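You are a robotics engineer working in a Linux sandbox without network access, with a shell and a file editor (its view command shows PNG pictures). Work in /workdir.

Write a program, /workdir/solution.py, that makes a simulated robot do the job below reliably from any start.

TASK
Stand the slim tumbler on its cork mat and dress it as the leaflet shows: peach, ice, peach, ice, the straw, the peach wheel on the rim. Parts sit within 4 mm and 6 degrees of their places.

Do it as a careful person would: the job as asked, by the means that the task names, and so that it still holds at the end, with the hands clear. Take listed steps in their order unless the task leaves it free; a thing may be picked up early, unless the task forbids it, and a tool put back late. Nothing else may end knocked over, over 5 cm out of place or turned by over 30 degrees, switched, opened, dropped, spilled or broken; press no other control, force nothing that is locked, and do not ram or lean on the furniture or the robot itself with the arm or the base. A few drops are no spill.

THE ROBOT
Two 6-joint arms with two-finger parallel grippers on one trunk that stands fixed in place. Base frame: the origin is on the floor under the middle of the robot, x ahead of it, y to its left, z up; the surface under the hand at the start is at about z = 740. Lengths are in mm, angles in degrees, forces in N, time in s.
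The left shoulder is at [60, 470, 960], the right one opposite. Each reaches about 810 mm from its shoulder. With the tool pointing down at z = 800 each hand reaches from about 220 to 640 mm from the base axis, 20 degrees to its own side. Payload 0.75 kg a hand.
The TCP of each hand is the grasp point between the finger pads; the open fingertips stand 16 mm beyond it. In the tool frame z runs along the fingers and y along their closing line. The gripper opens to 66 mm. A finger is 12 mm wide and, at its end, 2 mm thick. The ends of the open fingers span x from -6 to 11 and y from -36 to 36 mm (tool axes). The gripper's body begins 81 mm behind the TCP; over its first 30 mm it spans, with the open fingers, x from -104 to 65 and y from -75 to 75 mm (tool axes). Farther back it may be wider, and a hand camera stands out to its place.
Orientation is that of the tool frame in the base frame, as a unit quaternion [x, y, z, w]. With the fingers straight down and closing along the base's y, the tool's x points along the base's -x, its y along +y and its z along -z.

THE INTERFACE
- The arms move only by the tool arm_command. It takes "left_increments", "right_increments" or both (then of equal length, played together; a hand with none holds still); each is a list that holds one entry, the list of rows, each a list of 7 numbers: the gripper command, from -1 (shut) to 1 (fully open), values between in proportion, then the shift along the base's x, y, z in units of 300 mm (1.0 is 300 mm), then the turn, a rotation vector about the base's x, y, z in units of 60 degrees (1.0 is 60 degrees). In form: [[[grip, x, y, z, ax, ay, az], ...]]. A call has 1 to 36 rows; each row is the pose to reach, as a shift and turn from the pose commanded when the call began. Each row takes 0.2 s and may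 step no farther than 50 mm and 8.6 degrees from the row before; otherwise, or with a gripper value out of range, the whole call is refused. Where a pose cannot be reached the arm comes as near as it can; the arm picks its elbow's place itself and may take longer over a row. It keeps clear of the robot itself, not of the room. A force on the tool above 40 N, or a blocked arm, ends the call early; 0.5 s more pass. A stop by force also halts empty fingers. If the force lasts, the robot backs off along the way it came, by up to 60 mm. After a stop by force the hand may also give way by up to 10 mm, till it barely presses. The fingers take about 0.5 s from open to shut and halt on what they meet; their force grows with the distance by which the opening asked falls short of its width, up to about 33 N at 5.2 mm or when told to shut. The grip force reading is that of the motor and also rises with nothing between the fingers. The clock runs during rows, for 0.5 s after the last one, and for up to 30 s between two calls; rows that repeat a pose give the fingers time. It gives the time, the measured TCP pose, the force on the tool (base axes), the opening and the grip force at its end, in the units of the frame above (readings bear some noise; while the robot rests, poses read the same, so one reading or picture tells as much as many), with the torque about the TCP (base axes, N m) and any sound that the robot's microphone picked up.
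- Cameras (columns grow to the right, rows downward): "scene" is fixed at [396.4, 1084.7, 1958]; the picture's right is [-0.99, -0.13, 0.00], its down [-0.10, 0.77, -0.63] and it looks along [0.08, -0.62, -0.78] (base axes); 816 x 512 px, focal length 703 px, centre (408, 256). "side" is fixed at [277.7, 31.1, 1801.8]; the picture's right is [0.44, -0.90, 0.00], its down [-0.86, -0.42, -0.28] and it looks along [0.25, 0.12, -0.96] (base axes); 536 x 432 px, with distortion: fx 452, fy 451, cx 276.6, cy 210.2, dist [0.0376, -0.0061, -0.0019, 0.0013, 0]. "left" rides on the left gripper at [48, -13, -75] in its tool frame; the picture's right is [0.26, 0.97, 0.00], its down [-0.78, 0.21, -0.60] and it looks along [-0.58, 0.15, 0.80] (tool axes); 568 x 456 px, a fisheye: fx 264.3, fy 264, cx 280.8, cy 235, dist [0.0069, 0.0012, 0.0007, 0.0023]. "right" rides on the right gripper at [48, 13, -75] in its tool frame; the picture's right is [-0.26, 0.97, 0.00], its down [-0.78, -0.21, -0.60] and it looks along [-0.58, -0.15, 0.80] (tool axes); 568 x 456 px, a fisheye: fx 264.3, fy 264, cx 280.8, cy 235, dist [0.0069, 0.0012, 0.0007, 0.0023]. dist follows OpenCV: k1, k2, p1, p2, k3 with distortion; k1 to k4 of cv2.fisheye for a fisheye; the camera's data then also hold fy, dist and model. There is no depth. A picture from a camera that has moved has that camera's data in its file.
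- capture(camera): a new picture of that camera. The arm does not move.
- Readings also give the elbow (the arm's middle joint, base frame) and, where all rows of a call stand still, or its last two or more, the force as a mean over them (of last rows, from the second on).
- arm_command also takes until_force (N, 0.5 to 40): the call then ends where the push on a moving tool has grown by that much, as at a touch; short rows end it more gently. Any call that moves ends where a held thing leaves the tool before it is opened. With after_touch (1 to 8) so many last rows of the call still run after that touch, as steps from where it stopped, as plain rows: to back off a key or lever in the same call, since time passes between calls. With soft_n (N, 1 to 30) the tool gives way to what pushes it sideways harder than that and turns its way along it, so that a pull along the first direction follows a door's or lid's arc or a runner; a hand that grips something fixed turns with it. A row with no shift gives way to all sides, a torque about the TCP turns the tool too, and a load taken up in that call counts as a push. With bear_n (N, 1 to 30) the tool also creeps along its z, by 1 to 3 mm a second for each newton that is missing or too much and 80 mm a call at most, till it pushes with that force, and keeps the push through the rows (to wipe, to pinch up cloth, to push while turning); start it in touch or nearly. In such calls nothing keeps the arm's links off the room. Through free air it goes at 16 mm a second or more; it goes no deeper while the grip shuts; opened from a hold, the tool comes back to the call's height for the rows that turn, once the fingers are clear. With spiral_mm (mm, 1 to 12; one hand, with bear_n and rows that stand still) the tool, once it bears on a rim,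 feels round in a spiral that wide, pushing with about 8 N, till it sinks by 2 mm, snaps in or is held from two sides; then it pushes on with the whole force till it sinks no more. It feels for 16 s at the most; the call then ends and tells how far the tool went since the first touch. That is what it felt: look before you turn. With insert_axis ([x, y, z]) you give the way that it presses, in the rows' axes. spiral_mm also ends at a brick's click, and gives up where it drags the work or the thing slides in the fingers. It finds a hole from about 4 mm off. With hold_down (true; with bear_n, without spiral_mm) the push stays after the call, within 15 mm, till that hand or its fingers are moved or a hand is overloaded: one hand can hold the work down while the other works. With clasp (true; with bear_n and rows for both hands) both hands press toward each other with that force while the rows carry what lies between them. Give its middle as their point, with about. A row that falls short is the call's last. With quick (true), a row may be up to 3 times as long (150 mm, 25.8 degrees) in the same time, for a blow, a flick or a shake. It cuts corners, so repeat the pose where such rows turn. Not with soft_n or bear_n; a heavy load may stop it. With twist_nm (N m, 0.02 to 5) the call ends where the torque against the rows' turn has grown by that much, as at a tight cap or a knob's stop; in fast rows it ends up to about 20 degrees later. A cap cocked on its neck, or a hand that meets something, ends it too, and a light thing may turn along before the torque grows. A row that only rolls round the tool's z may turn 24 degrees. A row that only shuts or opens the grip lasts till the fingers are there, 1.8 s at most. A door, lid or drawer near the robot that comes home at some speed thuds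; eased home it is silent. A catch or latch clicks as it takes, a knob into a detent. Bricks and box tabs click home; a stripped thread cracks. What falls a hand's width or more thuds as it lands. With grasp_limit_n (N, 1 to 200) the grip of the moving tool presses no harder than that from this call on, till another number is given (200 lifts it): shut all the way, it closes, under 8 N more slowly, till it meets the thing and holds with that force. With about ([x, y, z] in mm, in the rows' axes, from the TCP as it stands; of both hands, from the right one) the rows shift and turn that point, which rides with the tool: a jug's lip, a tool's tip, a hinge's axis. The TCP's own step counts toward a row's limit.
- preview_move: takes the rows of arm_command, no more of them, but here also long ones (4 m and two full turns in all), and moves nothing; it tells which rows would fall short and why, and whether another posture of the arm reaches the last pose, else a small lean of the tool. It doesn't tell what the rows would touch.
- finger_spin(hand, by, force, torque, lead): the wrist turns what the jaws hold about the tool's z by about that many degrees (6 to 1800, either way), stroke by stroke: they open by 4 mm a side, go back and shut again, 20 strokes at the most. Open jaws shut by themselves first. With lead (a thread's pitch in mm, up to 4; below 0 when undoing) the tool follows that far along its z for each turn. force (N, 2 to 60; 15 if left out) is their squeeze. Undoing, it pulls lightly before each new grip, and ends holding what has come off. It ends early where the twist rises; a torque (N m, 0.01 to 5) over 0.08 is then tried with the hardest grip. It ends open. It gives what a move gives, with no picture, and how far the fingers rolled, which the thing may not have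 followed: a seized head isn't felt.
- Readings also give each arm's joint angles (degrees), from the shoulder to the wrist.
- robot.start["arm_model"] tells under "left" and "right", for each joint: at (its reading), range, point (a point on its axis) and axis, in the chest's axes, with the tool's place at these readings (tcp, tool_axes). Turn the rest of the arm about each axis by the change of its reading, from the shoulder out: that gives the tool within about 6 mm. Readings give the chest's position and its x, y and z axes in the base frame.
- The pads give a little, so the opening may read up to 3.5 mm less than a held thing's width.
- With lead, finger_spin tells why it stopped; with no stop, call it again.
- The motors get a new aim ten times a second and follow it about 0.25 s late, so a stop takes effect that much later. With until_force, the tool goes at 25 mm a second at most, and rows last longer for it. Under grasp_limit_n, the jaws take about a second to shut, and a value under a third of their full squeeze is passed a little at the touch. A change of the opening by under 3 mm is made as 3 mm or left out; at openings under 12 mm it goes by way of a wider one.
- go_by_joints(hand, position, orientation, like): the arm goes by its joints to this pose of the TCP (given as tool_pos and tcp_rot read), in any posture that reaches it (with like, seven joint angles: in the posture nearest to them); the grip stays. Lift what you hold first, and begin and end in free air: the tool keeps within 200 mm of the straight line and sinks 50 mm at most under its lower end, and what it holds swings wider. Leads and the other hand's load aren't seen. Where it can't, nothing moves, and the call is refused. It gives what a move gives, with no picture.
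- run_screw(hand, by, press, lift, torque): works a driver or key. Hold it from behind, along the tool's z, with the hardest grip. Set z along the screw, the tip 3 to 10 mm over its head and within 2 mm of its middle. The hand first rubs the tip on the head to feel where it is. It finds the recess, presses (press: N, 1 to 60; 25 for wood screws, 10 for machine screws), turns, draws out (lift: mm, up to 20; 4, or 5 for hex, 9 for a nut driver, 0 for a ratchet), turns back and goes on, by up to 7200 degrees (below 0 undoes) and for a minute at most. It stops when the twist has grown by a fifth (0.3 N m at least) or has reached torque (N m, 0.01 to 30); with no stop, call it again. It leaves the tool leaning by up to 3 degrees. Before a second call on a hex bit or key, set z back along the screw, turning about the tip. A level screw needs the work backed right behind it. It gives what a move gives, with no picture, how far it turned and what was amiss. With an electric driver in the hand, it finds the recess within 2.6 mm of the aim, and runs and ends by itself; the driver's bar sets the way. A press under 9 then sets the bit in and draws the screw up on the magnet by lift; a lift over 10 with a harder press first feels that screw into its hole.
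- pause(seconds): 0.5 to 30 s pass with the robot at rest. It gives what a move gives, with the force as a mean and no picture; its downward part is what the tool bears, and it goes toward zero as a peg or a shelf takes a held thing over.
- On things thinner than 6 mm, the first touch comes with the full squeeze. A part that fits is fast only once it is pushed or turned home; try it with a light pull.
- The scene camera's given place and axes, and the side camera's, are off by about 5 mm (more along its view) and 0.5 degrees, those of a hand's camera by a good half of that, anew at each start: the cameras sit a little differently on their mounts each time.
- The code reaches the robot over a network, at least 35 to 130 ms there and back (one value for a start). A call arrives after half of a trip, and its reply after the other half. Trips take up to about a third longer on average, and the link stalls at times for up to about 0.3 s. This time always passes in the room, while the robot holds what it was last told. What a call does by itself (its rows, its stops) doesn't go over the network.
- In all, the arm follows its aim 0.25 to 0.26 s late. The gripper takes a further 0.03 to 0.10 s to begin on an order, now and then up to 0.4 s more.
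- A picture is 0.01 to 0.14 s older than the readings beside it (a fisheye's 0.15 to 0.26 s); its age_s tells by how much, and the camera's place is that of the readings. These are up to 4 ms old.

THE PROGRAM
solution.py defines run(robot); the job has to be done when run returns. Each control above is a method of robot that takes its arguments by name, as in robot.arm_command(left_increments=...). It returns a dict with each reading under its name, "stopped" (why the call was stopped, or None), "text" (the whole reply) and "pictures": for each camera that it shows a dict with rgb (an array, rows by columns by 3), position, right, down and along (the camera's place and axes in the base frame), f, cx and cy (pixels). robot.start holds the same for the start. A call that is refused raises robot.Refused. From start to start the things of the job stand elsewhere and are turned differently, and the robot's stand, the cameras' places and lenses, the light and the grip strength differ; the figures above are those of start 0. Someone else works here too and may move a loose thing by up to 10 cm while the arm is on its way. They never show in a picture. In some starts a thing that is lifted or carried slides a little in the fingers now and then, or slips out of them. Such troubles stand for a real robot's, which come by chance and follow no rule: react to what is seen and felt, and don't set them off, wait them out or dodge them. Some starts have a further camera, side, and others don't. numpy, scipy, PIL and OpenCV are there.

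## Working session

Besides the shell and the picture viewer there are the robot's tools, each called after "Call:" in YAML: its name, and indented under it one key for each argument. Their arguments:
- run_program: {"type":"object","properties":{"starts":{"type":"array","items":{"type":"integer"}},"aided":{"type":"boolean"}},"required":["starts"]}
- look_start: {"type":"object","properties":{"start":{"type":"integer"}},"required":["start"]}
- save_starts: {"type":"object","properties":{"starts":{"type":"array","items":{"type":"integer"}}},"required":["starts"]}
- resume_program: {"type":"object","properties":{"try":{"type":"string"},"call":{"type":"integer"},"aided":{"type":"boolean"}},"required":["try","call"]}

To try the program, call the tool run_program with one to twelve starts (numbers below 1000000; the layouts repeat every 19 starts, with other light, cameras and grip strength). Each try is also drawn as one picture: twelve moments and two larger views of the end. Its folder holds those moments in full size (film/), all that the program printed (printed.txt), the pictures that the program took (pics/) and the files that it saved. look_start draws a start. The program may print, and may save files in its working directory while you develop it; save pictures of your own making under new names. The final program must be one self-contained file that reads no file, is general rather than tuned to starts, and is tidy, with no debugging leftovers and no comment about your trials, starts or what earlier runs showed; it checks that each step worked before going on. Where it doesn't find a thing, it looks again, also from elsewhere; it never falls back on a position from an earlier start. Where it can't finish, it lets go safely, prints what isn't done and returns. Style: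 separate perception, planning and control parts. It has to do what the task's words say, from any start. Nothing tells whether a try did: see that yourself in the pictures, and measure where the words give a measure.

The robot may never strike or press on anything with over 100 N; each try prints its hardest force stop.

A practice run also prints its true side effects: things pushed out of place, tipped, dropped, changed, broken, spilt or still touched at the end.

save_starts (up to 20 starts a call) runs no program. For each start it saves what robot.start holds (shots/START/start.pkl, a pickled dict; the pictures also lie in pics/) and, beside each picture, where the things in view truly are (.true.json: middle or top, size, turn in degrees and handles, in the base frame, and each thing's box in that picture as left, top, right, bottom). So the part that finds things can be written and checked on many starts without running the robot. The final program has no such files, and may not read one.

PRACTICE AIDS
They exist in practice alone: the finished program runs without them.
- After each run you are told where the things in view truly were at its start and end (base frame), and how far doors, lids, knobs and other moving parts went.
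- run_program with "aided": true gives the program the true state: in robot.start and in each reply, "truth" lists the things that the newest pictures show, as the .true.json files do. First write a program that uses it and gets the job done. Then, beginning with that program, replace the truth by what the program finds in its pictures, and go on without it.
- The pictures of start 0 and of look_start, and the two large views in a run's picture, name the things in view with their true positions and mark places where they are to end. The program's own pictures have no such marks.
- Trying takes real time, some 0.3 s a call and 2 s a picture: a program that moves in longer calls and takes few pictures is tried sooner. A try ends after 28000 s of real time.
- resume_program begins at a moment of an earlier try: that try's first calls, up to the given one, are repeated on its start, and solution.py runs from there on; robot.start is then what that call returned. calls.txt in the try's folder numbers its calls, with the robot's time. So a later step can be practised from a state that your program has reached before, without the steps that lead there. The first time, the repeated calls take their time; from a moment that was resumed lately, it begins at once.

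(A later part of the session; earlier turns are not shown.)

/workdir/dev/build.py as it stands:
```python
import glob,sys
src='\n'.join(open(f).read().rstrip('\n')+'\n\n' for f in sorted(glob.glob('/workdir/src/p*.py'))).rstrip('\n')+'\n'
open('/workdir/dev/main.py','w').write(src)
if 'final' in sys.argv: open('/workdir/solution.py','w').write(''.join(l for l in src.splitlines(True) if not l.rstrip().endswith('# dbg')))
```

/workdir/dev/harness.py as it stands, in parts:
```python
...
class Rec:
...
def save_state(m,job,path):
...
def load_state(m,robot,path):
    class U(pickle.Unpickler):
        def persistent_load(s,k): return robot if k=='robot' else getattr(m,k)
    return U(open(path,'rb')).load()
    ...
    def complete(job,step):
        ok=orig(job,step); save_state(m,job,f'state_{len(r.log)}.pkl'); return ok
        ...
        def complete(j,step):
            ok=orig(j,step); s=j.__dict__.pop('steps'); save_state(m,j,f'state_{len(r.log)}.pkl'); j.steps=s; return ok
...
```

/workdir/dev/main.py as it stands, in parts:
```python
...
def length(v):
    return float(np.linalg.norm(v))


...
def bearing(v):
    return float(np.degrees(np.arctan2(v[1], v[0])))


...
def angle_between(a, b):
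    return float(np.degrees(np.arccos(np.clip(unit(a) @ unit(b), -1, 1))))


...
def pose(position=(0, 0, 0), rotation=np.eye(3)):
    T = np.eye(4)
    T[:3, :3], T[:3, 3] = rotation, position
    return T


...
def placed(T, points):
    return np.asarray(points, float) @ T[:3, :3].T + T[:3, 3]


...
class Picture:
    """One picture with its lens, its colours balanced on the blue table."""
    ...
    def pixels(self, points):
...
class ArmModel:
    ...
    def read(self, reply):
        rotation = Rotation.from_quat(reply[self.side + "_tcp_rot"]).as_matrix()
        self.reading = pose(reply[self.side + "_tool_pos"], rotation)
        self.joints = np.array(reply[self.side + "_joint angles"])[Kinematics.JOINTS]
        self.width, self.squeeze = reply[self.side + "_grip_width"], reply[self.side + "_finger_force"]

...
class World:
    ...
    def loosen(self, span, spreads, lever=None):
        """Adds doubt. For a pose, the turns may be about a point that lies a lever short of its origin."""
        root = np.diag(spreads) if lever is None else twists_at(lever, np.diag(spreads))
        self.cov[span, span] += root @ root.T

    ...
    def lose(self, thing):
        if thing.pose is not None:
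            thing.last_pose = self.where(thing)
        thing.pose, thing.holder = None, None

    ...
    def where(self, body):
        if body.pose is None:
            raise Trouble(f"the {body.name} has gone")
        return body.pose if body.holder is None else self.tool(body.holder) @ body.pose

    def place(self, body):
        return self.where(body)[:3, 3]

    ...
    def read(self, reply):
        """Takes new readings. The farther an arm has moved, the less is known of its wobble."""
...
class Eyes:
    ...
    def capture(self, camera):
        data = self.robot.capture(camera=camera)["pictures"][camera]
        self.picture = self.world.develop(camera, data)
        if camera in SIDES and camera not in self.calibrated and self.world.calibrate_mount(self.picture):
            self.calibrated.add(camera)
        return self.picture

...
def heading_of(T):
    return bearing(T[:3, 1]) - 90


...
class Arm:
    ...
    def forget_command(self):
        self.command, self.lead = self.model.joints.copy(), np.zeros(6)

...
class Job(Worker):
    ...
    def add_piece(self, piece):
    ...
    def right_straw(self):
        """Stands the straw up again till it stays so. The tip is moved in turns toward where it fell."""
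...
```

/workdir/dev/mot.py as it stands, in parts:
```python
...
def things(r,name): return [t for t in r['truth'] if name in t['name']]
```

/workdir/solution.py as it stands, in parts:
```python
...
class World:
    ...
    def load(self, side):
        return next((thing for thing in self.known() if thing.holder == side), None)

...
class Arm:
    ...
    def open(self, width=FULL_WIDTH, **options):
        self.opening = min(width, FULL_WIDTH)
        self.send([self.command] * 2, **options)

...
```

Call:
run_program:
  starts: [106,107,108,109,110,111,112,113,114,115,116,117]

```text
start 106: the program ran to its end; ended at 536 s after 417 calls; force stops 0; side effects: none; picture: runs/113_start106/film.png
truly, at the start (base frame, mm): rimmed cork mat middle [547.0, 252.0, 745.0], turned -104.0 degrees; slim sugared tumbler middle [663.0, 375.0, 820.0], turned -128.0 degrees; peach piece middle [472.0, 116.0, 764.0], turned -128.0 degrees; ice block middle [604.0, 519.0, 760.0], turned -92.0 degrees; peach piece middle [470.0, 49.0, 764.0], turned -148.0 degrees; ice block middle [593.0, 461.0, 760.0], turned -106.0 degrees; peach wheel middle [408.0, 29.0, 786.0], turned -140.0 degrees; striped straw middle [555.0, -102.0, 841.0], turned -113.0 degrees; garnish board middle [446.0, 62.0, 761.0], turned -140.0 degrees; wooden straw stand middle [553.0, -100.0, 765.0], turned -113.0 degrees; steel ice pan middle [601.0, 491.0, 746.0], turned -100.0 degrees
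truly, at the end (base frame, mm): rimmed cork mat middle [547.0, 252.0, 745.0], turned -104.0 degrees; slim sugared tumbler middle [546.0, 252.0, 825.0], turned -139.0 degrees; peach piece middle [542.0, 258.0, 832.0], turned -147.0 degrees; ice block middle [547.0, 259.0, 863.0], turned -114.0 degrees; peach piece middle [546.0, 253.0, 773.0], turned 171.0 degrees; ice block middle [547.0, 250.0, 803.0], turned 147.0 degrees; peach wheel middle [520.0, 262.0, 909.0], turned -21.0 degrees; striped straw middle [567.0, 244.0, 854.0], turned -23.0 degrees; peach cube middle [349.0, -549.0, 753.0], turned -105.0 degrees; steel ice pan middle [601.0, 491.0, 746.0], turned -100.0 degrees; cocktail cherry middle [396.0, -561.0, 753.0], turned -78.0 degrees; square fruit dish middle [366.0, -579.0, 746.0], turned -105.0 degrees; peach cube middle [383.0, -609.0, 753.0], turned -87.0 degrees; wooden straw stand middle [553.0, -100.0, 765.0], turned -113.0 degrees

start 107: the program ran to its end; ended at 585 s after 463 calls; force stops 0; side effects: none; picture: runs/113_start107/film.png
truly, at the start (base frame, mm): rimmed cork mat middle [584.0, 279.0, 745.0], turned -128.0 degrees; slim sugared tumbler middle [686.0, 398.0, 820.0], turned -130.0 degrees; peach piece middle [391.0, 105.0, 764.0], turned -99.0 degrees; ice block middle [719.0, 579.0, 760.0], turned -120.0 degrees; peach piece middle [422.0, 45.0, 764.0], turned -119.0 degrees; ice block middle [682.0, 532.0, 760.0], turned -134.0 degrees; peach wheel middle [378.0, -3.0, 786.0], turned -111.0 degrees; striped straw middle [597.0, -68.0, 841.0], turned -66.0 degrees; garnish board middle [395.0, 44.0, 761.0], turned -111.0 degrees; wooden straw stand middle [594.0, -68.0, 765.0], turned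 -66.0 degrees
truly, at the end (base frame, mm): rimmed cork mat middle [584.0, 279.0, 745.0], turned -128.0 degrees; slim sugared tumbler middle [584.0, 278.0, 825.0], turned -143.0 degrees; peach piece middle [587.0, 285.0, 833.0], turned -110.0 degrees; ice block middle [583.0, 272.0, 804.0], turned -135.0 degrees; peach piece middle [586.0, 278.0, 773.0], turned -98.0 degrees; ice block middle [585.0, 285.0, 864.0], turned 165.0 degrees; peach wheel middle [608.0, 264.0, 909.0], turned -31.0 degrees; striped straw middle [567.0, 289.0, 854.0], turned 15.0 degrees; peach cube middle [349.0, -549.0, 753.0], turned -105.0 degrees; cocktail cherry middle [396.0, -561.0, 753.0], turned -78.0 degrees; square fruit dish middle [366.0, -579.0, 746.0], turned -105.0 degrees; peach cube middle [383.0, -609.0, 753.0], turned -87.0 degrees; wooden straw stand middle [595.0, -68.0, 765.0], turned -66.0 degrees; steel ice pan middle [703.0, 555.0, 746.0], turned -128.0 degrees

start 108: the program ran to its end; ended at 1722 s after 1311 calls; force stops 0; side effects: none; picture: runs/113_start108/film.png
truly, at the start (base frame, mm): rimmed cork mat middle [545.0, 230.0, 745.0], turned -102.0 degrees; slim sugared tumbler middle [650.0, 373.0, 820.0], turned -78.0 degrees; peach piece middle [421.0, 115.0, 764.0], turned -111.0 degrees; ice block middle [672.0, 588.0, 760.0], turned -81.0 degrees; peach piece middle [438.0, 50.0, 764.0], turned -131.0 degrees; ice block middle [672.0, 529.0, 760.0], turned -95.0 degrees; peach wheel middle [384.0, 13.0, 786.0], turned -123.0 degrees; striped straw middle [499.0, -150.0, 841.0], turned -106.0 degrees; wooden straw stand middle [497.0, -148.0, 765.0], turned -106.0 degrees; garnish board middle [412.0, 55.0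, 761.0], turned -123.0 degrees; steel ice pan middle [674.0, 560.0, 746.0], turned -89.0 degrees
truly, at the end (base frame, mm): rimmed cork mat middle [545.0, 230.0, 745.0], turned -102.0 degrees; slim sugared tumbler middle [543.0, 230.0, 825.0], turned -95.0 degrees; peach piece middle [547.0, 235.0, 832.0], turned -103.0 degrees; ice block middle [547.0, 236.0, 863.0], turned -118.0 degrees; peach piece middle [536.0, 234.0, 773.0], turned 151.0 degrees; ice block middle [549.0, 228.0, 802.0], turned -116.0 degrees; peach wheel middle [569.0, 240.0, 909.0], turned 21.0 degrees; striped straw middle [528.0, 225.0, 852.0], turned -84.0 degrees; wooden straw stand middle [497.0, -147.0, 765.0], turned -106.0 degrees; peach cube middle [349.0, -548.0, 753.0], turned -105.0 degrees; cocktail cherry middle [396.0, -561.0, 753.0], turned -78.0 degrees; square fruit dish middle [366.0, -579.0, 746.0], turned -105.0 degrees; peach cube middle [384.0, -609.0, 753.0], turned -87.0 degrees; steel ice pan middle [674.0, 560.0, 746.0], turned -89.0 degrees
Trying again, as the left arm was stopped: stopped in row 4 (left hand): the held thing left the tool; the commanded pose is now the measured one.
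Not done: the straw does not stand upright.

start 109: the program ran to its end; ended at 580 s after 448 calls; force stops 0; side effects: none; picture: runs/113_start109/film.png
truly, at the start (base frame, mm): rimmed cork mat middle [592.0, 264.0, 745.0], turned -87.0 degrees; slim sugared tumbler middle [541.0, 417.0, 820.0], turned -96.0 degrees; peach piece middle [425.0, 105.0, 764.0], turned -127.0 degrees; ice block middle [592.0, 606.0, 760.0], turned -116.0 degrees; peach piece middle [425.0, 38.0, 764.0], turned -147.0 degrees; ice block middle [559.0, 556.0, 760.0], turned -130.0 degrees; peach wheel middle [363.0, 17.0, 786.0], turned -139.0 degrees; striped straw middle [525.0, -192.0, 841.0], turned -84.0 degrees; garnish board middle [401.0, 50.0, 761.0], turned -139.0 degrees; wooden straw stand middle [523.0, -190.0, 765.0], turned -84.0 degrees; steel ice pan middle [578.0, 581.0, 746.0], turned -124.0 degrees
truly, at the end (base frame, mm): rimmed cork mat middle [592.0, 264.0, 745.0], turned -87.0 degrees; slim sugared tumbler middle [592.0, 264.0, 825.0], turned -110.0 degrees; peach piece middle [589.0, 256.0, 832.0], turned -108.0 degrees; ice block middle [596.0, 271.0, 802.0], turned 156.0 degrees; peach piece middle [590.0, 260.0, 773.0], turned 5.0 degrees; ice block middle [595.0, 270.0, 862.0], turned 146.0 degrees; peach wheel middle [566.0, 274.0, 909.0], turned -21.0 degrees; striped straw middle [611.0, 258.0, 854.0], turned 15.0 degrees; wooden straw stand middle [523.0, -190.0, 765.0], turned -84.0 degrees; peach cube middle [349.0, -549.0, 753.0], turned -105.0 degrees; steel ice pan middle [578.0, 581.0, 746.0], turned -124.0 degrees; cocktail cherry middle [396.0, -561.0, 753.0], turned -78.0 degrees; square fruit dish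 middle [366.0, -579.0, 746.0], turned -105.0 degrees; peach cube middle [383.0, -609.0, 753.0], turned -87.0 degrees

start 110: the program ran to its end; ended at 581 s after 473 calls; force stops 0; side effects: none; picture: runs/113_start110/film.png
truly, at the start (base frame, mm): rimmed cork mat middle [584.0, 268.0, 745.0], turned -120.0 degrees; slim sugared tumbler middle [531.0, 385.0, 820.0], turned -138.0 degrees; peach piece middle [423.0, 118.0, 764.0], turned -90.0 degrees; ice block middle [657.0, 535.0, 760.0], turned -133.0 degrees; peach piece middle [462.0, 64.0, 764.0], turned -110.0 degrees; ice block middle [610.0, 499.0, 760.0], turned -147.0 degrees; peach wheel middle [425.0, 10.0, 786.0], turned -102.0 degrees; striped straw middle [475.0, -150.0, 841.0], turned -138.0 degrees; garnish board middle [435.0, 59.0, 761.0], turned -102.0 degrees; wooden straw stand middle [474.0, -148.0, 765.0], turned -138.0 degrees; steel ice pan middle [636.0, 516.0, 746.0], turned -141.0 degrees
truly, at the end (base frame, mm): rimmed cork mat middle [584.0, 267.0, 745.0], turned -120.0 degrees; slim sugared tumbler middle [582.0, 268.0, 825.0], turned -150.0 degrees; peach piece middle [588.0, 262.0, 832.0], turned -138.0 degrees; ice block middle [576.0, 271.0, 862.0], turned 148.0 degrees; peach piece middle [587.0, 265.0, 773.0], turned 177.0 degrees; ice block middle [577.0, 274.0, 802.0], turned 135.0 degrees; peach wheel middle [560.0, 251.0, 909.0], turned 37.0 degrees; striped straw middle [599.0, 283.0, 854.0], turned 21.0 degrees; wooden straw stand middle [474.0, -148.0, 765.0], turned -138.0 degrees; peach cube middle [349.0, -548.0, 753.0], turned -105.0 degrees; cocktail cherry middle [396.0, -561.0, 753.0], turned -78.0 degrees; steel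 ice pan middle [636.0, 516.0, 746.0], turned -141.0 degrees; square fruit dish middle [366.0, -579.0, 746.0], turned -105.0 degrees; peach cube middle [384.0, -609.0, 753.0], turned -87.0 degrees
Trying again, as the glass is not in the middle of its mat.

start 111: the program ran to its end; ended at 565 s after 430 calls; force stops 0; side effects: none; picture: runs/113_start111/film.png
truly, at the start (base frame, mm): rimmed cork mat middle [563.0, 256.0, 745.0], turned -78.0 degrees; slim sugared tumbler middle [534.0, 423.0, 820.0], turned -75.0 degrees; peach piece middle [352.0, 108.0, 764.0], turned -56.0 degrees; ice block middle [624.0, 615.0, 760.0], turned -75.0 degrees; peach piece middle [415.0, 85.0, 764.0], turned -76.0 degrees; ice block middle [631.0, 556.0, 760.0], turned -89.0 degrees; peach wheel middle [415.0, 20.0, 786.0], turned -68.0 degrees; striped straw middle [513.0, -105.0, 841.0], turned -88.0 degrees; garnish board middle [396.0, 66.0, 761.0], turned -68.0 degrees; wooden straw stand middle [511.0, -104.0, 765.0], turned -88.0 degrees
truly, at the end (base frame, mm): rimmed cork mat middle [563.0, 256.0, 745.0], turned -78.0 degrees; slim sugared tumbler middle [564.0, 256.0, 825.0], turned -92.0 degrees; peach piece middle [572.0, 253.0, 832.0], turned -112.0 degrees; ice block middle [557.0, 257.0, 863.0], turned -108.0 degrees; peach piece middle [558.0, 259.0, 773.0], turned 134.0 degrees; ice block middle [567.0, 252.0, 802.0], turned 148.0 degrees; peach wheel middle [545.0, 237.0, 909.0], turned 45.0 degrees; striped straw middle [577.0, 270.0, 854.0], turned 57.0 degrees; peach cube middle [349.0, -549.0, 753.0], turned -105.0 degrees; cocktail cherry middle [396.0, -561.0, 753.0], turned -78.0 degrees; wooden straw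 stand middle [511.0, -104.0, 765.0], turned -88.0 degrees; square fruit dish middle [366.0, -579.0, 746.0], turned -105.0 degrees; steel ice pan middle [629.0, 587.0, 746.0], turned -83.0 degrees; peach cube middle [383.0, -609.0, 753.0], turned -87.0 degrees

start 112: the program ran to its end; ended at 624 s after 485 calls; force stops 0; side effects: none; picture: runs/113_start112/film.png
truly, at the start (base frame, mm): rimmed cork mat middle [592.0, 258.0, 745.0], turned -115.0 degrees; slim sugared tumbler middle [490.0, 399.0, 820.0], turned -140.0 degrees; peach piece middle [500.0, 117.0, 764.0], turned -129.0 degrees; ice block middle [513.0, 605.0, 760.0], turned -83.0 degrees; peach piece middle [496.0, 49.0, 764.0], turned -149.0 degrees; ice block middle [512.0, 545.0, 760.0], turned -97.0 degrees; peach wheel middle [434.0, 31.0, 786.0], turned -141.0 degrees; striped straw middle [562.0, -190.0, 841.0], turned -134.0 degrees; garnish board middle [473.0, 63.0, 761.0], turned -141.0 degrees; steel ice pan middle [515.0, 577.0, 746.0], turned -91.0 degrees; wooden straw stand middle [562.0, -187.0, 765.0], turned -134.0 degrees
truly, at the end (base frame, mm): rimmed cork mat middle [592.0, 258.0, 745.0], turned -115.0 degrees; slim sugared tumbler middle [593.0, 257.0, 825.0], turned -152.0 degrees; peach piece middle [587.0, 262.0, 832.0], turned -130.0 degrees; ice block middle [587.0, 261.0, 863.0], turned 146.0 degrees; peach piece middle [597.0, 258.0, 773.0], turned 42.0 degrees; ice block middle [589.0, 252.0, 801.0], turned -15.0 degrees; peach wheel middle [572.0, 274.0, 909.0], turned 139.0 degrees; striped straw middle [610.0, 241.0, 854.0], turned -22.0 degrees; steel ice pan middle [515.0, 577.0, 746.0], turned -91.0 degrees;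 wooden straw stand middle [561.0, -187.0, 765.0], turned -134.0 degrees; peach cube middle [349.0, -548.0, 753.0], turned -105.0 degrees; cocktail cherry middle [396.0, -561.0, 753.0], turned -78.0 degrees; square fruit dish middle [366.0, -579.0, 746.0], turned -105.0 degrees; peach cube middle [384.0, -609.0, 753.0], turned -87.0 degrees

start 113: the program ran to its end; ended at 560 s after 450 calls; force stops 0; side effects: none; picture: runs/113_start113/film.png
truly, at the start (base frame, mm): rimmed cork mat middle [580.0, 237.0, 745.0], turned -85.0 degrees; slim sugared tumbler middle [715.0, 357.0, 820.0], turned -101.0 degrees; peach piece middle [406.0, 132.0, 764.0], turned -76.0 degrees; ice block middle [571.0, 638.0, 760.0], turned -93.0 degrees; peach piece middle [458.0, 89.0, 764.0], turned -96.0 degrees; ice block middle [560.0, 580.0, 760.0], turned -107.0 degrees; peach wheel middle [435.0, 28.0, 786.0], turned -88.0 degrees; striped straw middle [494.0, -111.0, 841.0], turned -79.0 degrees; garnish board middle [434.0, 78.0, 761.0], turned -88.0 degrees; wooden straw stand middle [491.0, -110.0, 765.0], turned -79.0 degrees
truly, at the end (base frame, mm): rimmed cork mat middle [581.0, 237.0, 745.0], turned -85.0 degrees; slim sugared tumbler middle [582.0, 237.0, 825.0], turned -115.0 degrees; peach piece middle [575.0, 241.0, 831.0], turned -34.0 degrees; ice block middle [581.0, 243.0, 863.0], turned -106.0 degrees; peach piece middle [578.0, 239.0, 773.0], turned 154.0 degrees; ice block middle [583.0, 233.0, 803.0], turned 161.0 degrees; peach wheel middle [557.0, 246.0, 909.0], turned -20.0 degrees; striped straw middle [603.0, 229.0, 854.0], turned 12.0 degrees; peach cube middle [349.0, -549.0, 753.0], turned -105.0 degrees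; steel ice pan middle [568.0, 610.0, 746.0], turned -101.0 degrees; cocktail cherry middle [396.0, -561.0, 753.0], turned -78.0 degrees; wooden straw stand middle [492.0, -110.0, 765.0], turned -79.0 degrees; square fruit dish middle [366.0, -579.0, 746.0], turned -105.0 degrees; peach cube middle [383.0, -609.0, 753.0], turned -87.0 degrees

start 114: the program ran to its end; ended at 546 s after 442 calls; force stops 0; side effects: none; picture: runs/113_start114/film.png
truly, at the start (base frame, mm): rimmed cork mat middle [588.0, 239.0, 745.0], turned -75.0 degrees; slim sugared tumbler middle [538.0, 382.0, 820.0], turned -92.0 degrees; peach piece middle [418.0, 125.0, 764.0], turned -91.0 degrees; ice block middle [677.0, 501.0, 760.0], turned -112.0 degrees; peach piece middle [456.0, 70.0, 764.0], turned -111.0 degrees; ice block middle [647.0, 450.0, 760.0], turned -126.0 degrees; peach wheel middle [418.0, 17.0, 786.0], turned -103.0 degrees; striped straw middle [611.0, -86.0, 841.0], turned -90.0 degrees; garnish board middle [430.0, 66.0, 761.0], turned -103.0 degrees; wooden straw stand middle [609.0, -84.0, 765.0], turned -90.0 degrees; steel ice pan middle [665.0, 476.0, 746.0], turned -120.0 degrees
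truly, at the end (base frame, mm): rimmed cork mat middle [588.0, 239.0, 745.0], turned -75.0 degrees; slim sugared tumbler middle [588.0, 239.0, 825.0], turned -105.0 degrees; peach piece middle [591.0, 247.0, 830.0], turned -107.0 degrees; ice block middle [583.0, 243.0, 861.0], turned -113.0 degrees; peach piece middle [588.0, 243.0, 773.0], turned 151.0 degrees; ice block middle [594.0, 236.0, 801.0], turned 148.0 degrees; peach wheel middle [604.0, 261.0, 909.0], turned 55.0 degrees; striped straw middle [577.0, 223.0, 854.0], turned -40.0 degrees; peach cube middle [349.0, -548.0, 753.0], turned -105.0 degrees; cocktail cherry middle [396.0, -561.0, 753.0], turned -78.0 degrees; square fruit dish middle [366.0, -579.0, 746.0], turned -105.0 degrees; peach cube middle [384.0, -609.0, 753.0], turned -87.0 degrees; steel ice pan middle [665.0, 476.0, 746.0], turned -120.0 degrees; wooden straw stand middle [609.0, -84.0, 765.0], turned -90.0 degrees

start 115: the program ran to its end; ended at 660 s after 524 calls; force stops 0; side effects: none; picture: runs/113_start115/film.png
truly, at the start (base frame, mm): rimmed cork mat middle [581.0, 267.0, 745.0], turned -120.0 degrees; slim sugared tumbler middle [449.0, 379.0, 820.0], turned -112.0 degrees; peach piece middle [429.0, 144.0, 764.0], turned -115.0 degrees; ice block middle [605.0, 595.0, 760.0], turned -78.0 degrees; peach piece middle [442.0, 78.0, 764.0], turned -135.0 degrees; ice block middle [609.0, 536.0, 760.0], turned -92.0 degrees; peach wheel middle [386.0, 45.0, 786.0], turned -127.0 degrees; striped straw middle [571.0, -100.0, 841.0], turned -68.0 degrees; garnish board middle [416.0, 85.0, 761.0], turned -127.0 degrees; wooden straw stand middle [568.0, -100.0, 765.0], turned -68.0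 degrees
truly, at the end (base frame, mm): rimmed cork mat middle [581.0, 267.0, 745.0], turned -120.0 degrees; slim sugared tumbler middle [580.0, 267.0, 825.0], turned -120.0 degrees; peach piece middle [584.0, 262.0, 833.0], turned -103.0 degrees; ice block middle [582.0, 261.0, 864.0], turned -107.0 degrees; peach piece middle [580.0, 266.0, 773.0], turned 24.0 degrees; ice block middle [578.0, 264.0, 803.0], turned 157.0 degrees; peach wheel middle [572.0, 241.0, 909.0], turned -105.0 degrees; striped straw middle [589.0, 287.0, 854.0], turned 77.0 degrees; peach cube middle [349.0, -548.0, 753.0], turned -105.0 degrees; cocktail cherry middle [396.0, -561.0, 753.0], turned -78.0 degrees; steel ice pan middle [609.0, 567.0, 746.0], turned -86.0 degrees; square fruit dish middle [366.0, -579.0, 746.0], turned -105.0 degrees; peach cube middle [384.0, -609.0, 753.0], turned -87.0 degrees; wooden straw stand middle [568.0, -100.0, 765.0], turned -68.0 degrees

start 116: the program ran to its end; ended at 605 s after 508 calls; force stops 0; side effects: none; picture: runs/113_start116/film.png
truly, at the start (base frame, mm): rimmed cork mat middle [547.0, 239.0, 745.0], turned -102.0 degrees; slim sugared tumbler middle [469.0, 361.0, 820.0], turned -86.0 degrees; peach piece middle [451.0, 75.0, 764.0], turned -128.0 degrees; ice block middle [571.0, 510.0, 760.0], turned -110.0 degrees; peach piece middle [449.0, 8.0, 764.0], turned -148.0 degrees; ice block middle [543.0, 458.0, 760.0], turned -124.0 degrees; peach wheel middle [387.0, -12.0, 786.0], turned -140.0 degrees; striped straw middle [626.0, -135.0, 841.0], turned -140.0 degrees; garnish board middle [425.0, 20.0, 761.0], turned -140.0 degrees; steel ice pan middle [559.0, 484.0, 746.0], turned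 -118.0 degrees; wooden straw stand middle [626.0, -132.0, 765.0], turned -140.0 degrees
truly, at the end (base frame, mm): rimmed cork mat middle [547.0, 239.0, 745.0], turned -102.0 degrees; slim sugared tumbler middle [549.0, 237.0, 825.0], turned -96.0 degrees; peach piece middle [554.0, 245.0, 832.0], turned -124.0 degrees; ice block middle [546.0, 231.0, 863.0], turned -116.0 degrees; peach piece middle [552.0, 240.0, 773.0], turned -144.0 degrees; ice block middle [545.0, 231.0, 803.0], turned -115.0 degrees; peach wheel middle [566.0, 216.0, 909.0], turned -53.0 degrees; striped straw middle [537.0, 253.0, 854.0], turned -69.0 degrees; steel ice pan middle [559.0, 484.0, 746.0], turned -118.0 degrees; peach cube middle [349.0, -549.0, 753.0], turned -105.0 degrees; cocktail cherry middle [396.0, -561.0, 753.0], turned -78.0 degrees; square fruit dish middle [366.0, -579.0, 746.0], turned -105.0 degrees; peach cube middle [383.0, -609.0, 753.0], turned -87.0 degrees; wooden straw stand middle [625.0, -132.0, 765.0], turned -140.0 degrees

start 117: the program ran to its end; ended at 638 s after 540 calls; force stops 0; side effects: none; picture: runs/113_start117/film.png
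truly, at the start (base frame, mm): rimmed cork mat middle [563.0, 213.0, 745.0], turned -118.0 degrees; slim sugared tumbler middle [519.0, 400.0, 820.0], turned -82.0 degrees; peach piece middle [405.0, 117.0, 764.0], turned -127.0 degrees; ice block middle [598.0, 549.0, 760.0], turned -62.0 degrees; peach piece middle [403.0, 49.0, 764.0], turned -147.0 degrees; ice block middle [618.0, 493.0, 760.0], turned -76.0 degrees; peach wheel middle [342.0, 29.0, 786.0], turned -139.0 degrees; striped straw middle [495.0, -83.0, 841.0], turned -134.0 degrees; garnish board middle [380.0, 62.0, 761.0], turned -139.0 degrees; wooden straw stand middle [494.0, -80.0, 765.0], turned -134.0 degrees; steel ice pan middle [610.0, 523.0, 746.0], turned -70.0 degrees
truly, at the end (base frame, mm): rimmed cork mat middle [563.0, 213.0, 745.0], turned -118.0 degrees; slim sugared tumbler middle [562.0, 212.0, 825.0], turned -101.0 degrees; peach piece middle [566.0, 213.0, 832.0], turned -126.0 degrees; ice block middle [557.0, 217.0, 803.0], turned -58.0 degrees; peach piece middle [558.0, 211.0, 773.0], turned -70.0 degrees; ice block middle [559.0, 205.0, 862.0], turned -113.0 degrees; peach wheel middle [542.0, 230.0, 909.0], turned -42.0 degrees; striped straw middle [579.0, 197.0, 854.0], turned -84.0 degrees; peach cube middle [349.0, -549.0, 753.0], turned -105.0 degrees; steel ice pan middle [610.0, 523.0, 746.0], turned -70.0 degrees; cocktail cherry middle [396.0, -561.0, 753.0], turned -78.0 degrees; wooden straw stand middle [493.0, -80.0, 765.0], turned -134.0 degrees; square fruit dish middle [366.0, -579.0, 746.0], turned -105.0 degrees; peach cube middle [383.0, -609.0, 753.0], turned -87.0 degrees
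Trying again, as a piece is in the straw's way.
```

```bash
cd /workdir; python - <<'EOF'
import json
E=json.load(open('dev/ends.json'))
E.update({"106":[[547,252],[546,252],[520,262],-21,[567,244]],"107":[[584,279],[584,278],[608,264],-31,[567,289]],
"108":[[545,230],[543,230],[569,240],21,[528,225]],"109":[[592,264],[592,264],[566,274],-21,[611,258]],
"110":[[584,267],[582,268],[560,251],37,[599,283]],"111":[[563,256],[564,256],[545,237],45,[577,270]],
"112":[[592,258],[593,257],[572,274],139,[610,241]],"113":[[581,237],[582,237],[557,246],-20,[603,229]],
"114":[[588,239],[588,239],[604,261],55,[577,223]],"115":[[581,267],[580,267],[572,241],-105,[589,287]],
"116":[[547,239],[549,237],[566,216],-53,[537,253]],"117":[[563,213],[562,212],[542,230],-42,[579,197]]})
print(E['105']); json.dump(E,open('dev/ends.json','w'))
EOF
cat dev/endm.py | head -40; cmp solution.py dev/final_113.py
```

```text
[[575, 218], [575, 218], [602, 222], 9, [553, 215]]
"""endm.py: straw lean and wheel yaw of unaided tries, from their last top views and the true end positions"""
import sys,glob,json,cv2,numpy as np
from scipy.optimize import minimize
from scipy.ndimage import map_coordinates
sys.path.insert(0,'/workdir/dev'); import final_066 as S
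END=json.load(open('/workdir/dev/ends.json'))
tiles=[]
for run in sys.argv[1:]:
  for d in sorted(glob.glob(f'/workdir/runs/{run}_start*')):
    s=d.split('start')[-1]
    if s not in END: continue
    mat,G,W,wy,St=[np.array(x,float) for x in END[s]]
    rim=np.array([*G,905.]); leans=[]
    for f in sorted(glob.glob(d+'/pics/*_left.png'))[-3:]:
        data=json.load(open(f[:-4]+'.json')); data['rgb']=cv2.imread(f)[:,:,::-1]
        P=S.Picture('left',data); P.balance(np.ones(3)); sal=cv2.GaussianBlur(np.minimum(P.channel('salmon'),40),(0,0),1.2)
        get=lambda im,p:map_coordinates(im,P.pixels(p).reshape(-1,2).T[::-1],order=1)
        ring=S.ring(27.8,0,90)
        score=lambda t:-(get(sal,rim+t+ring).mean()-.5*get(sal,rim+t+ring*1.17).mean()-.25*get(sal,rim+t+ring*.72).mean())
        t=min((np.array([x,y,z],float) for x in range(-24,25,2) for y in range(-24,25,2) for z in(-10,0,10)),key=score)
        t=minimize(score,t,method='Nelder-Mead',options=dict(initial_simplex=t+np.vstack([np.zeros(3),np.eye(3)]))).x
        red=cv2.GaussianBlur(P.rgb[...,0],(0,0),.5); top0=np.array([*St,949.])+t
        hole=lambda o:get(red,top0+o+S.ring(1.2,0,12)).mean()-np.quantile(get(red,top0+o+S.ring(2.7,0,16)),.25)
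        o=min((np.array([x,y,0.]) for x in np.arange(-16,16,.5) for y in np.arange(-16,16,.5)),key=hole)
        leans.append(o[:2])
        im=np.ascontiguousarray(data['rgb'][:,:,::-1])
        for pts,c in((rim+t+ring,(0,255,0)),(top0+o+S.ring(3,0,12),(255,0,0))):
            for u in P.pixels(pts): cv2.circle(im,tuple(int(v) for v in u),0,c,-1)
    c=P.pixels((rim+t)[None])[0].astype(int); im=cv2.copyMakeBorder(im,150,150,150,150,0)[c[1]+20:c[1]+280,c[0]+20:c[0]+280].copy()
    cv2.putText(im,s,(4,18),0,.6,(255,255,255),2); tiles.append(im)
    o=np.median(leans,0); w=W-G; st=St-G
    print(s,'glass %.1f'%np.hypot(*(G-mat)),'straw r %.1f lean %.1f'%(np.hypot(*st),np.degrees(np.hypot(*o)/95)),[round(np.degrees(np.hypot(*l)/95),1) for l in leans],
      'wheel r %.1f yaw %.1f'%(np.hypot(*w),S.wrapped(wy-np.degrees(np.arctan2(w[1],w[0])),180)),'opposite %.0f'%S.wrapped(np.degrees(np.arctan2(w[1],w[0])-np.arctan2(st[1],st[0]))-180))
while len(tiles)%4: tiles.append(tiles[0]*0)
cv2.imwrite('/workdir/tmp/a.png',np.vstack([np.hstack(tiles[i:i+4]) for i in range(0,len(tiles),4)]))
```

View /workdir/runs/113_start108/film.png

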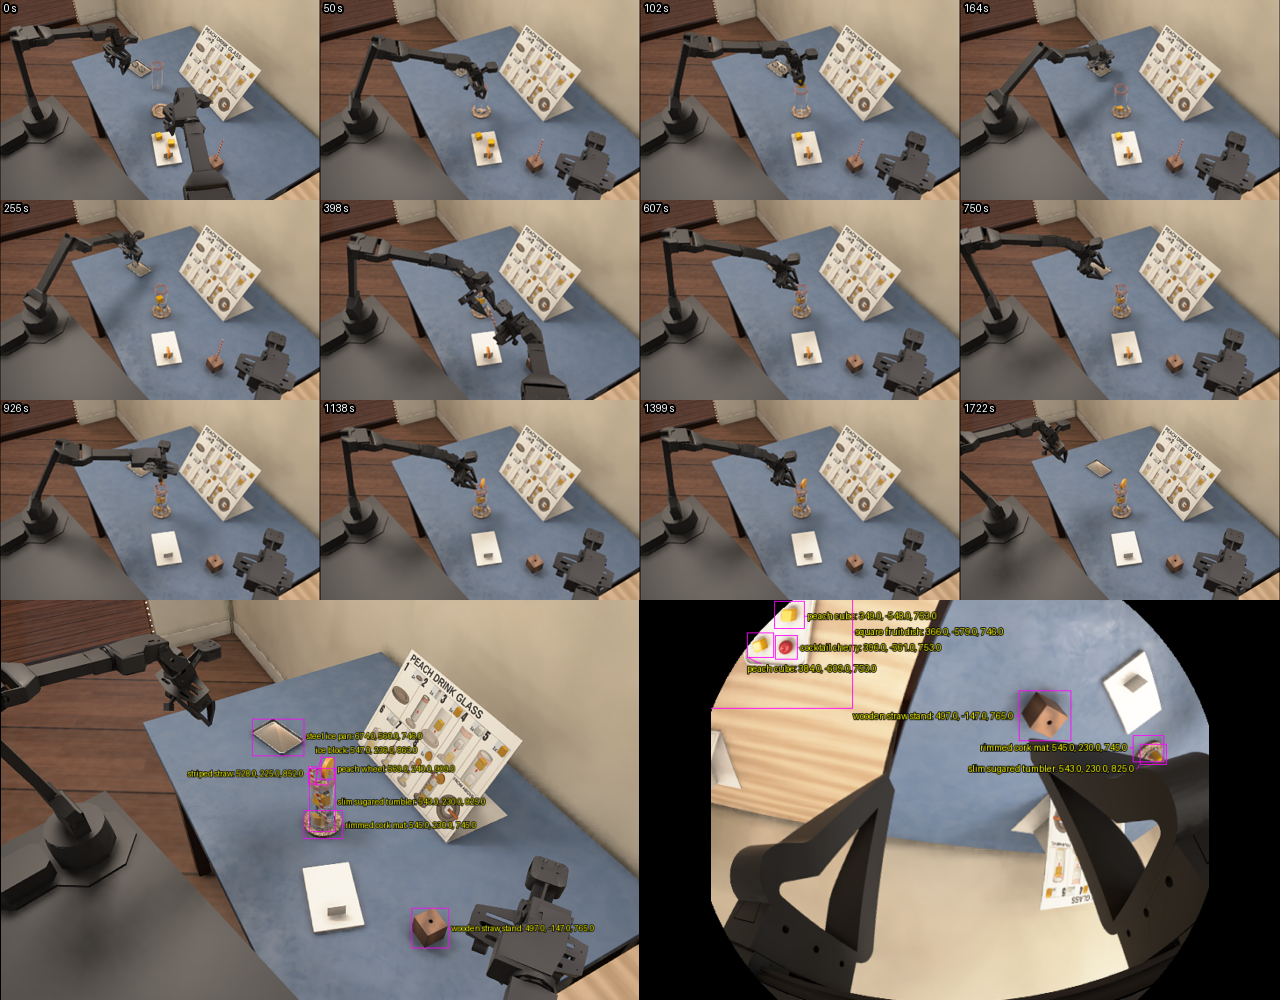

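```bash
cd /workdir; python dev/endm.py 113; grep -v "arm_command$\|capture$" runs/113_start108/calls.txt | head -20 | cut -c1-170
```

```text
106 glass 1.0 straw r 22.5 lean 1.5 [np.float64(1.8), np.float64(1.7), np.float64(1.5)] wheel r 27.9 yaw 0.0 opposite -0
107 glass 1.0 straw r 20.2 lean 3.9 [np.float64(3.9), np.float64(3.6), np.float64(3.9)] wheel r 27.8 yaw -0.7 opposite 3
108 glass 2.0 straw r 15.8 lean 2.7 [np.float64(2.7), np.float64(8.8), np.float64(9.1)] wheel r 27.9 yaw -0.0 opposite 3
109 glass 0.0 straw r 19.9 lean 2.3 [np.float64(2.6), np.float64(2.2), np.float64(2.2)] wheel r 27.9 yaw 0.0 opposite -4
110 glass 2.2 straw r 22.7 lean 0.7 [np.float64(0.6), np.float64(0.4), np.float64(0.7)] wheel r 27.8 yaw -0.7 opposite -4
111 glass 1.0 straw r 19.1 lean 0.4 [np.float64(0.4), np.float64(0.3), np.float64(0.7)] wheel r 26.9 yaw 0.0 opposite -2
112 glass 1.4 straw r 23.3 lean 1.2 [np.float64(0.7), np.float64(3.0), np.float64(1.2)] wheel r 27.0 yaw -2.0 opposite 4
113 glass 1.0 straw r 22.5 lean 0.9 [np.float64(0.9), np.float64(0.9), np.float64(0.9)] wheel r 26.6 yaw -0.2 opposite 1
114 glass 0.0 straw r 19.4 lean 1.0 [np.float64(1.0), np.float64(6.2), np.float64(1.2)] wheel r 27.2 yaw 1.0 opposite -2
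115 glass 1.0 straw r 21.9 lean 1.9 [np.float64(2.0), np.float64(1.6), np.float64(1.9)] wheel r 27.2 yaw 2.1 opposite 7
116 glass 2.8 straw r 20.0 lean 1.3 [np.float64(1.3), np.float64(1.3), np.float64(1.2)] wheel r 27.0 yaw -2.0 opposite 2
117 glass 1.4 straw r 22.7 lean 1.9 [np.float64(2.2), np.float64(1.9), np.float64(1.9)] wheel r 26.9 yaw -0.0 opposite -1
```

View /workdir/tmp/a.png

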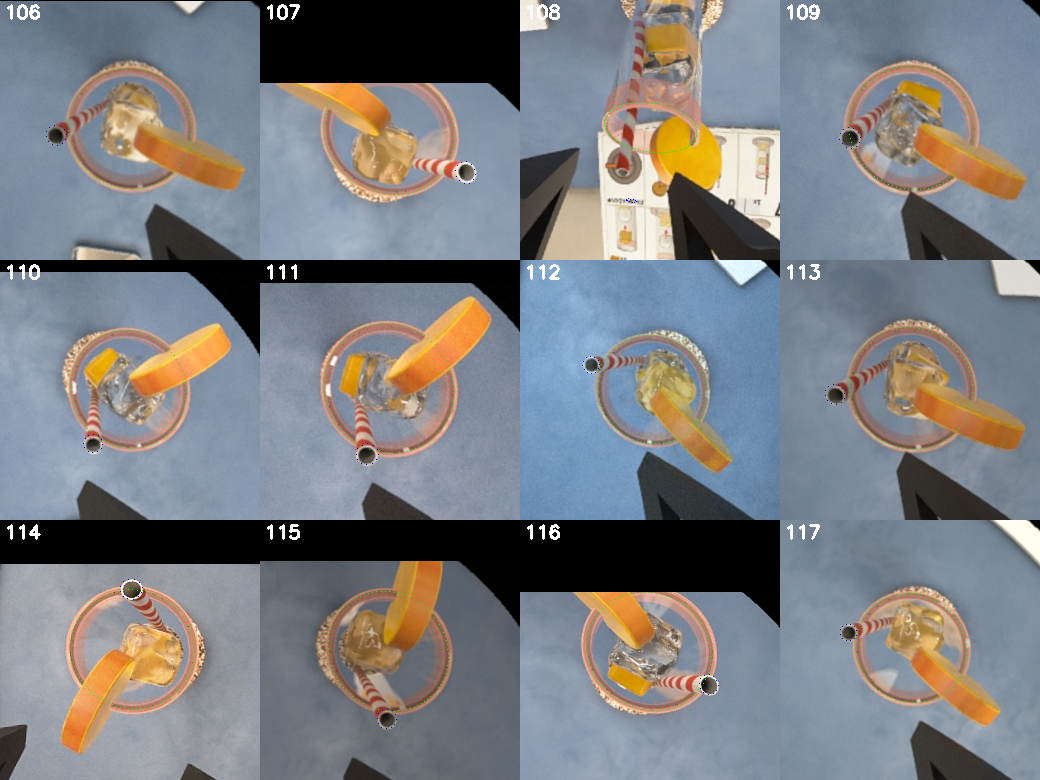

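```bash
cd /workdir; ls runs/113_start108/pics | grep -c png; python - <<'EOF'
import glob,json,cv2,numpy as np
d='runs/113_start108'
T={int(l.split()[0]):float(l.split()[1]) for l in open(d+'/calls.txt') if l[0].isdigit()}
fs=sorted(glob.glob(d+'/pics/*_left.png'),key=lambda f:int(f.split('/')[-1].split('_')[0]))
tiles=[]
for f in fs:
    j=json.load(open(f[:-4]+'.json')); p=np.array(j['position']); n=int(f.split('/')[-1].split('_')[0])
    if np.hypot(p[0]-543,p[1]-230)<35 and p[2]>1000:
        import sys; sys.path.insert(0,'dev'); import final_066 as S
        j['rgb']=cv2.imread(f)[:,:,::-1]; P=S.Picture('left',j); c=P.pixels(np.array([[543,230,880.]]))[0].astype(int)
        im=cv2.copyMakeBorder(cv2.imread(f),150,150,150,150,0)[c[1]+60:c[1]+240,c[0]+60:c[0]+240].copy()
        cv2.putText(im,str(n),(4,16),0,.5,(255,255,255),2); tiles.append(im)
print(len(tiles)); tiles=tiles[:28]
while len(tiles)%7: tiles.append(tiles[0]*0)
cv2.imwrite('tmp/a.png',np.vstack([np.hstack(tiles[i:i+7]) for i in range(0,len(tiles),7)]))
EOF
```

```text
310
66
```

View /workdir/tmp/a.png

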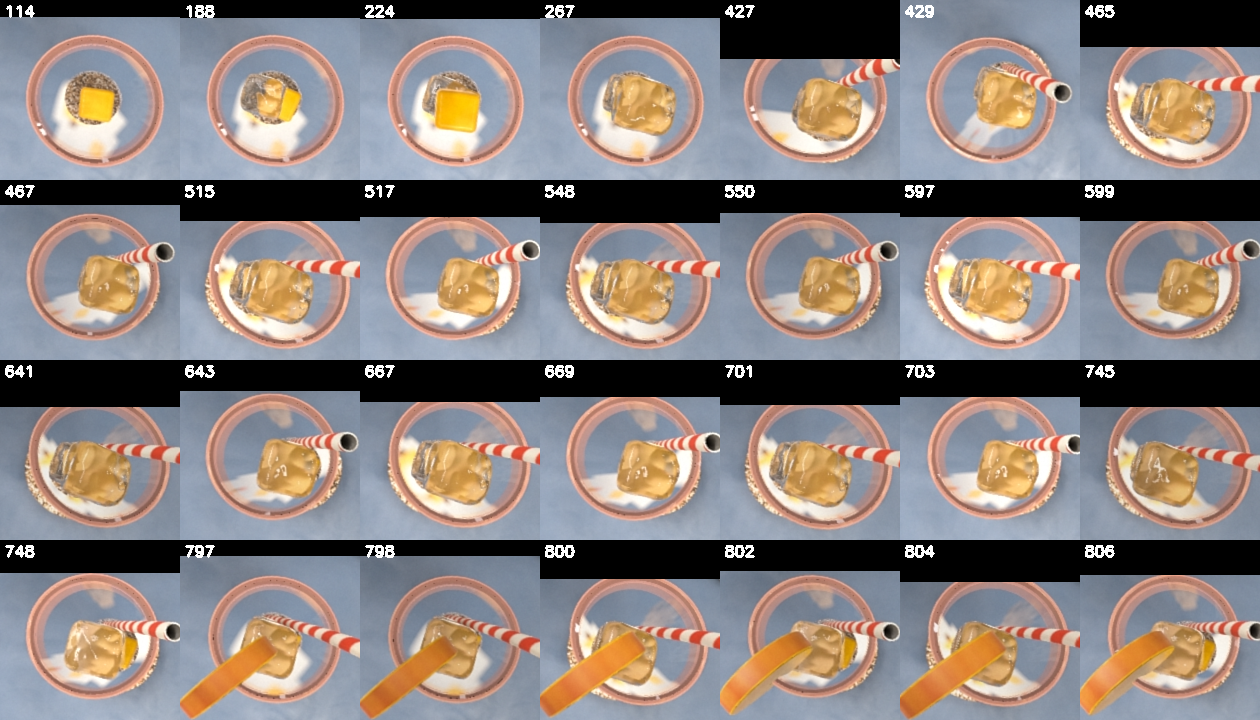

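```bash
cd /workdir; python dev/build.py; cat > solution.py <<'EOF'
import sys; sys.path.insert(0,'/workdir/dev')
import harness
def entry(r):
    import main as m
    job=m.Job(r); job.complete(job.survey); job.complete(job.stand_glass); job.complete(lambda:job.add_piece(job.things['peach 1'])); harness.save_state(m,job,'state_1.pkl')
def run(robot): harness.run(robot,entry)
EOF
grep -n "def spot_straw_in_glass" -A28 src/p3_eyes.py; sed -n '420,432p' runs/113_start108/calls.txt | tr '\n' ';'
```

```text
108:    def spot_straw_in_glass(self, straw):
109-        """Searches the last picture, which looks down into the glass, for the straw that stands in it."""
110-        rim, wall = self.world.place(self.world.things["glass"]), GLASS_BORE - STRAW_RADIUS
111-        stances = itertools.product((wall, wall - 3), wall - np.arange(0, 9, 2), range(-45, 46, 2))
112-        ends = [(ring(low, -GLASS_DEPTH, 180), np.roll(ring(high, 0, 180), twist, axis=0))
113-                for low, high, twist in stances]
114-        tips, tops = (rim + np.vstack(points) for points in zip(*ends))
115-        axes = unit(tops - tips)
116-        along = STRAW_LENGTH - np.arange(2, 5 * STRIPE_PITCH, 2.0)
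117-        scores = abs(self.picture.stripes(tips, axes, along))
118-        likely = np.argsort(-scores)[:600]
119-        tips, axes = tips[likely], axes[likely]
120-        across = unit(np.cross(axes, self.picture.eye - tips))
121-        best = np.argmax(sum(abs(self.picture.stripes(tips + k * across, axes, along)) for k in (-2.5, 0, 2.5)))
122-        T = pose(tips[best] + STRAW_LENGTH / 2 * axes[best], turn_onto(UP, axes[best]))
123-        print("straw in glass", round(scores.max(), 2), round(angle_between(axes[best], UP), 1), T[:3, 3] - rim)  # dbg
124-        if scores.max() < 0.08:
125-            return False
126-        self.world.put(straw, T, [1.2, 1.2, 0.3, 0, 0, 0])
127-        self.world.loosen(straw.span, [0, 0, 0, 1.5, 1.5, 0], T[:3, 3] - tips[best])
128-        self.world.measure(self.picture, straw, search=False)
129-        return True
130-
131-    def shows_load(self, thing):
132-        """Whether the last picture has the held straw or wheel next to the pads."""
133-        picture, T = self.picture, self.world.where(thing)
134-        if thing.kind is STRAW:
135-            along = placed(inverse(thing.pose), PAD)[2] - 10 - np.arange(STRIPE_PITCH)
136-            print("load", thing.name, round(abs(picture.stripes(T[:3, 3], T[:3, 2], along)), 2))  # dbg
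420 525.1 s capture;421 528.5 s arm_command;422 528.5 s capture;423 535.0 s arm_command;424 535.0 s capture;425 536.5 s arm_command;426 537.7 s arm_command;427 538.9 s arm_command;428 540.7 s arm_command;429 540.8 s capture;430 542.3 s arm_command;431 543.3 s arm_command;432 544.3 s arm_command;
```

Call:
run_program:
  starts: [108]
  aided: true

```text
start 108: the program ran to its end; ended at 110 s after 83 calls; force stops 0; side effects: none; picture: runs/114_start108/film.png
truly, at the start (base frame, mm): rimmed cork mat middle [545.0, 230.0, 745.0], turned -102.0 degrees; slim sugared tumbler middle [650.0, 373.0, 820.0], turned -78.0 degrees; peach piece middle [421.0, 115.0, 764.0], turned -111.0 degrees; ice block middle [672.0, 588.0, 760.0], turned -81.0 degrees; peach piece middle [438.0, 50.0, 764.0], turned -131.0 degrees; ice block middle [672.0, 529.0, 760.0], turned -95.0 degrees; peach wheel middle [384.0, 13.0, 786.0], turned -123.0 degrees; striped straw middle [499.0, -150.0, 841.0], turned -106.0 degrees; wooden straw stand middle [497.0, -148.0, 765.0], turned -106.0 degrees; garnish board middle [412.0, 55.0, 761.0], turned -123.0 degrees; steel ice pan middle [674.0, 560.0, 746.0], turned -89.0 degrees
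truly, at the end (base frame, mm): rimmed cork mat middle [545.0, 230.0, 745.0], turned -102.0 degrees; slim sugared tumbler middle [543.0, 231.0, 825.0], turned -94.0 degrees; peach piece middle [421.0, 115.0, 764.0], turned -111.0 degrees; ice block middle [672.0, 588.0, 760.0], turned -81.0 degrees; peach piece middle [549.0, 232.0, 773.0], turned -44.0 degrees; ice block middle [672.0, 529.0, 760.0], turned -95.0 degrees; peach wheel middle [384.0, 13.0, 786.0], turned -123.0 degrees; striped straw middle [499.0, -150.0, 841.0], turned -106.0 degrees; leaflet middle [867.0, 157.0, 873.0], turned -105.0 degrees; garnish board middle [412.0, 55.0, 761.0], turned -123.0 degrees; wooden straw stand middle [497.0, -148.0, 765.0], turned -106.0 degrees; peach cube middle [349.0, -548.0, 753.0], turned -105.0 degrees; cocktail cherry middle [396.0, -561.0, 753.0], turned -78.0 degrees; square fruit dish middle [366.0, -579.0, 746.0], turned -105.0 degrees; steel ice pan middle [674.0, 560.0, 746.0], turned -89.0 degrees; peach cube middle [384.0, -609.0, 753.0], turned -87.0 degrees
calls 83 pics 23 cpu 9
```

```bash
cd /workdir; cat > dev/x_s108.py <<'EOF'
import harness, numpy as np
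def make(state,tries=None):
  def entry(r):
    import main as m
    job=harness.load_state(m,r,state); W=job.world; W.read(r.start)
    for a in job.arms.values(): a.forget_command()
    for n in job.PIECES: W.lose(job.things[n]); job.done.add(job.things[n])
    job.filled=122; W.loosen(job.glass.span,[2,2,0,0,0,0]); job.straw.last_pose=m.pose(job.place(job.glass)+[-20,0,-50]); W.lose(job.straw)
    job.straw.last_pose=m.pose(job.place(job.glass)+[-20,0,-50])
    def truth(j):
        T={t['name']:t for t in r.capture(camera='left')['truth']}; s=T.get('striped straw'); g=T.get('slim sugared tumbler')
        return (np.subtract(s['centre'],g['centre']).tolist(),s['tilt']) if s and g else None
    def ends(j):
        T=j.where(j.straw); g=j.place(j.glass); f=lambda p:f"r{m.length((p-g)[:2]):.0f} a{m.bearing(p-g):.0f}"
        return 'tip '+f(m.placed(T,m.STRAW_TIP))+' rim '+f(m.placed(T,m.STRAW_TIP+146*m.UP))+f' lean {m.angle_between(T[:3,2],m.UP):.1f} to {m.bearing(T[:3,2]):.0f}'
    rel,lean=m.Job.release_straw,m.Job.straw_lean
    def release(j):
        if j.straw.pose is not None: print('held',ends(j),'hand',round(m.heading_of(j.left.tool)),truth(j))
        rel(j)
    def straw_lean(j):
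        v=lean(j); print('  free',ends(j),truth(j)); return v
    m.Job.release_straw,m.Job.straw_lean=release,straw_lean
    try: job.right_straw()
    finally: m.Job.release_straw,m.Job.straw_lean=rel,lean
  return entry
EOF
cat > solution.py <<'EOF'
import sys; sys.path.insert(0,'/workdir/dev')
import harness, x_s108
def run(robot): harness.run(robot,x_s108.make('/workdir/runs/114_start108/state_1.pkl'))
EOF
```

```text
(no output)
```

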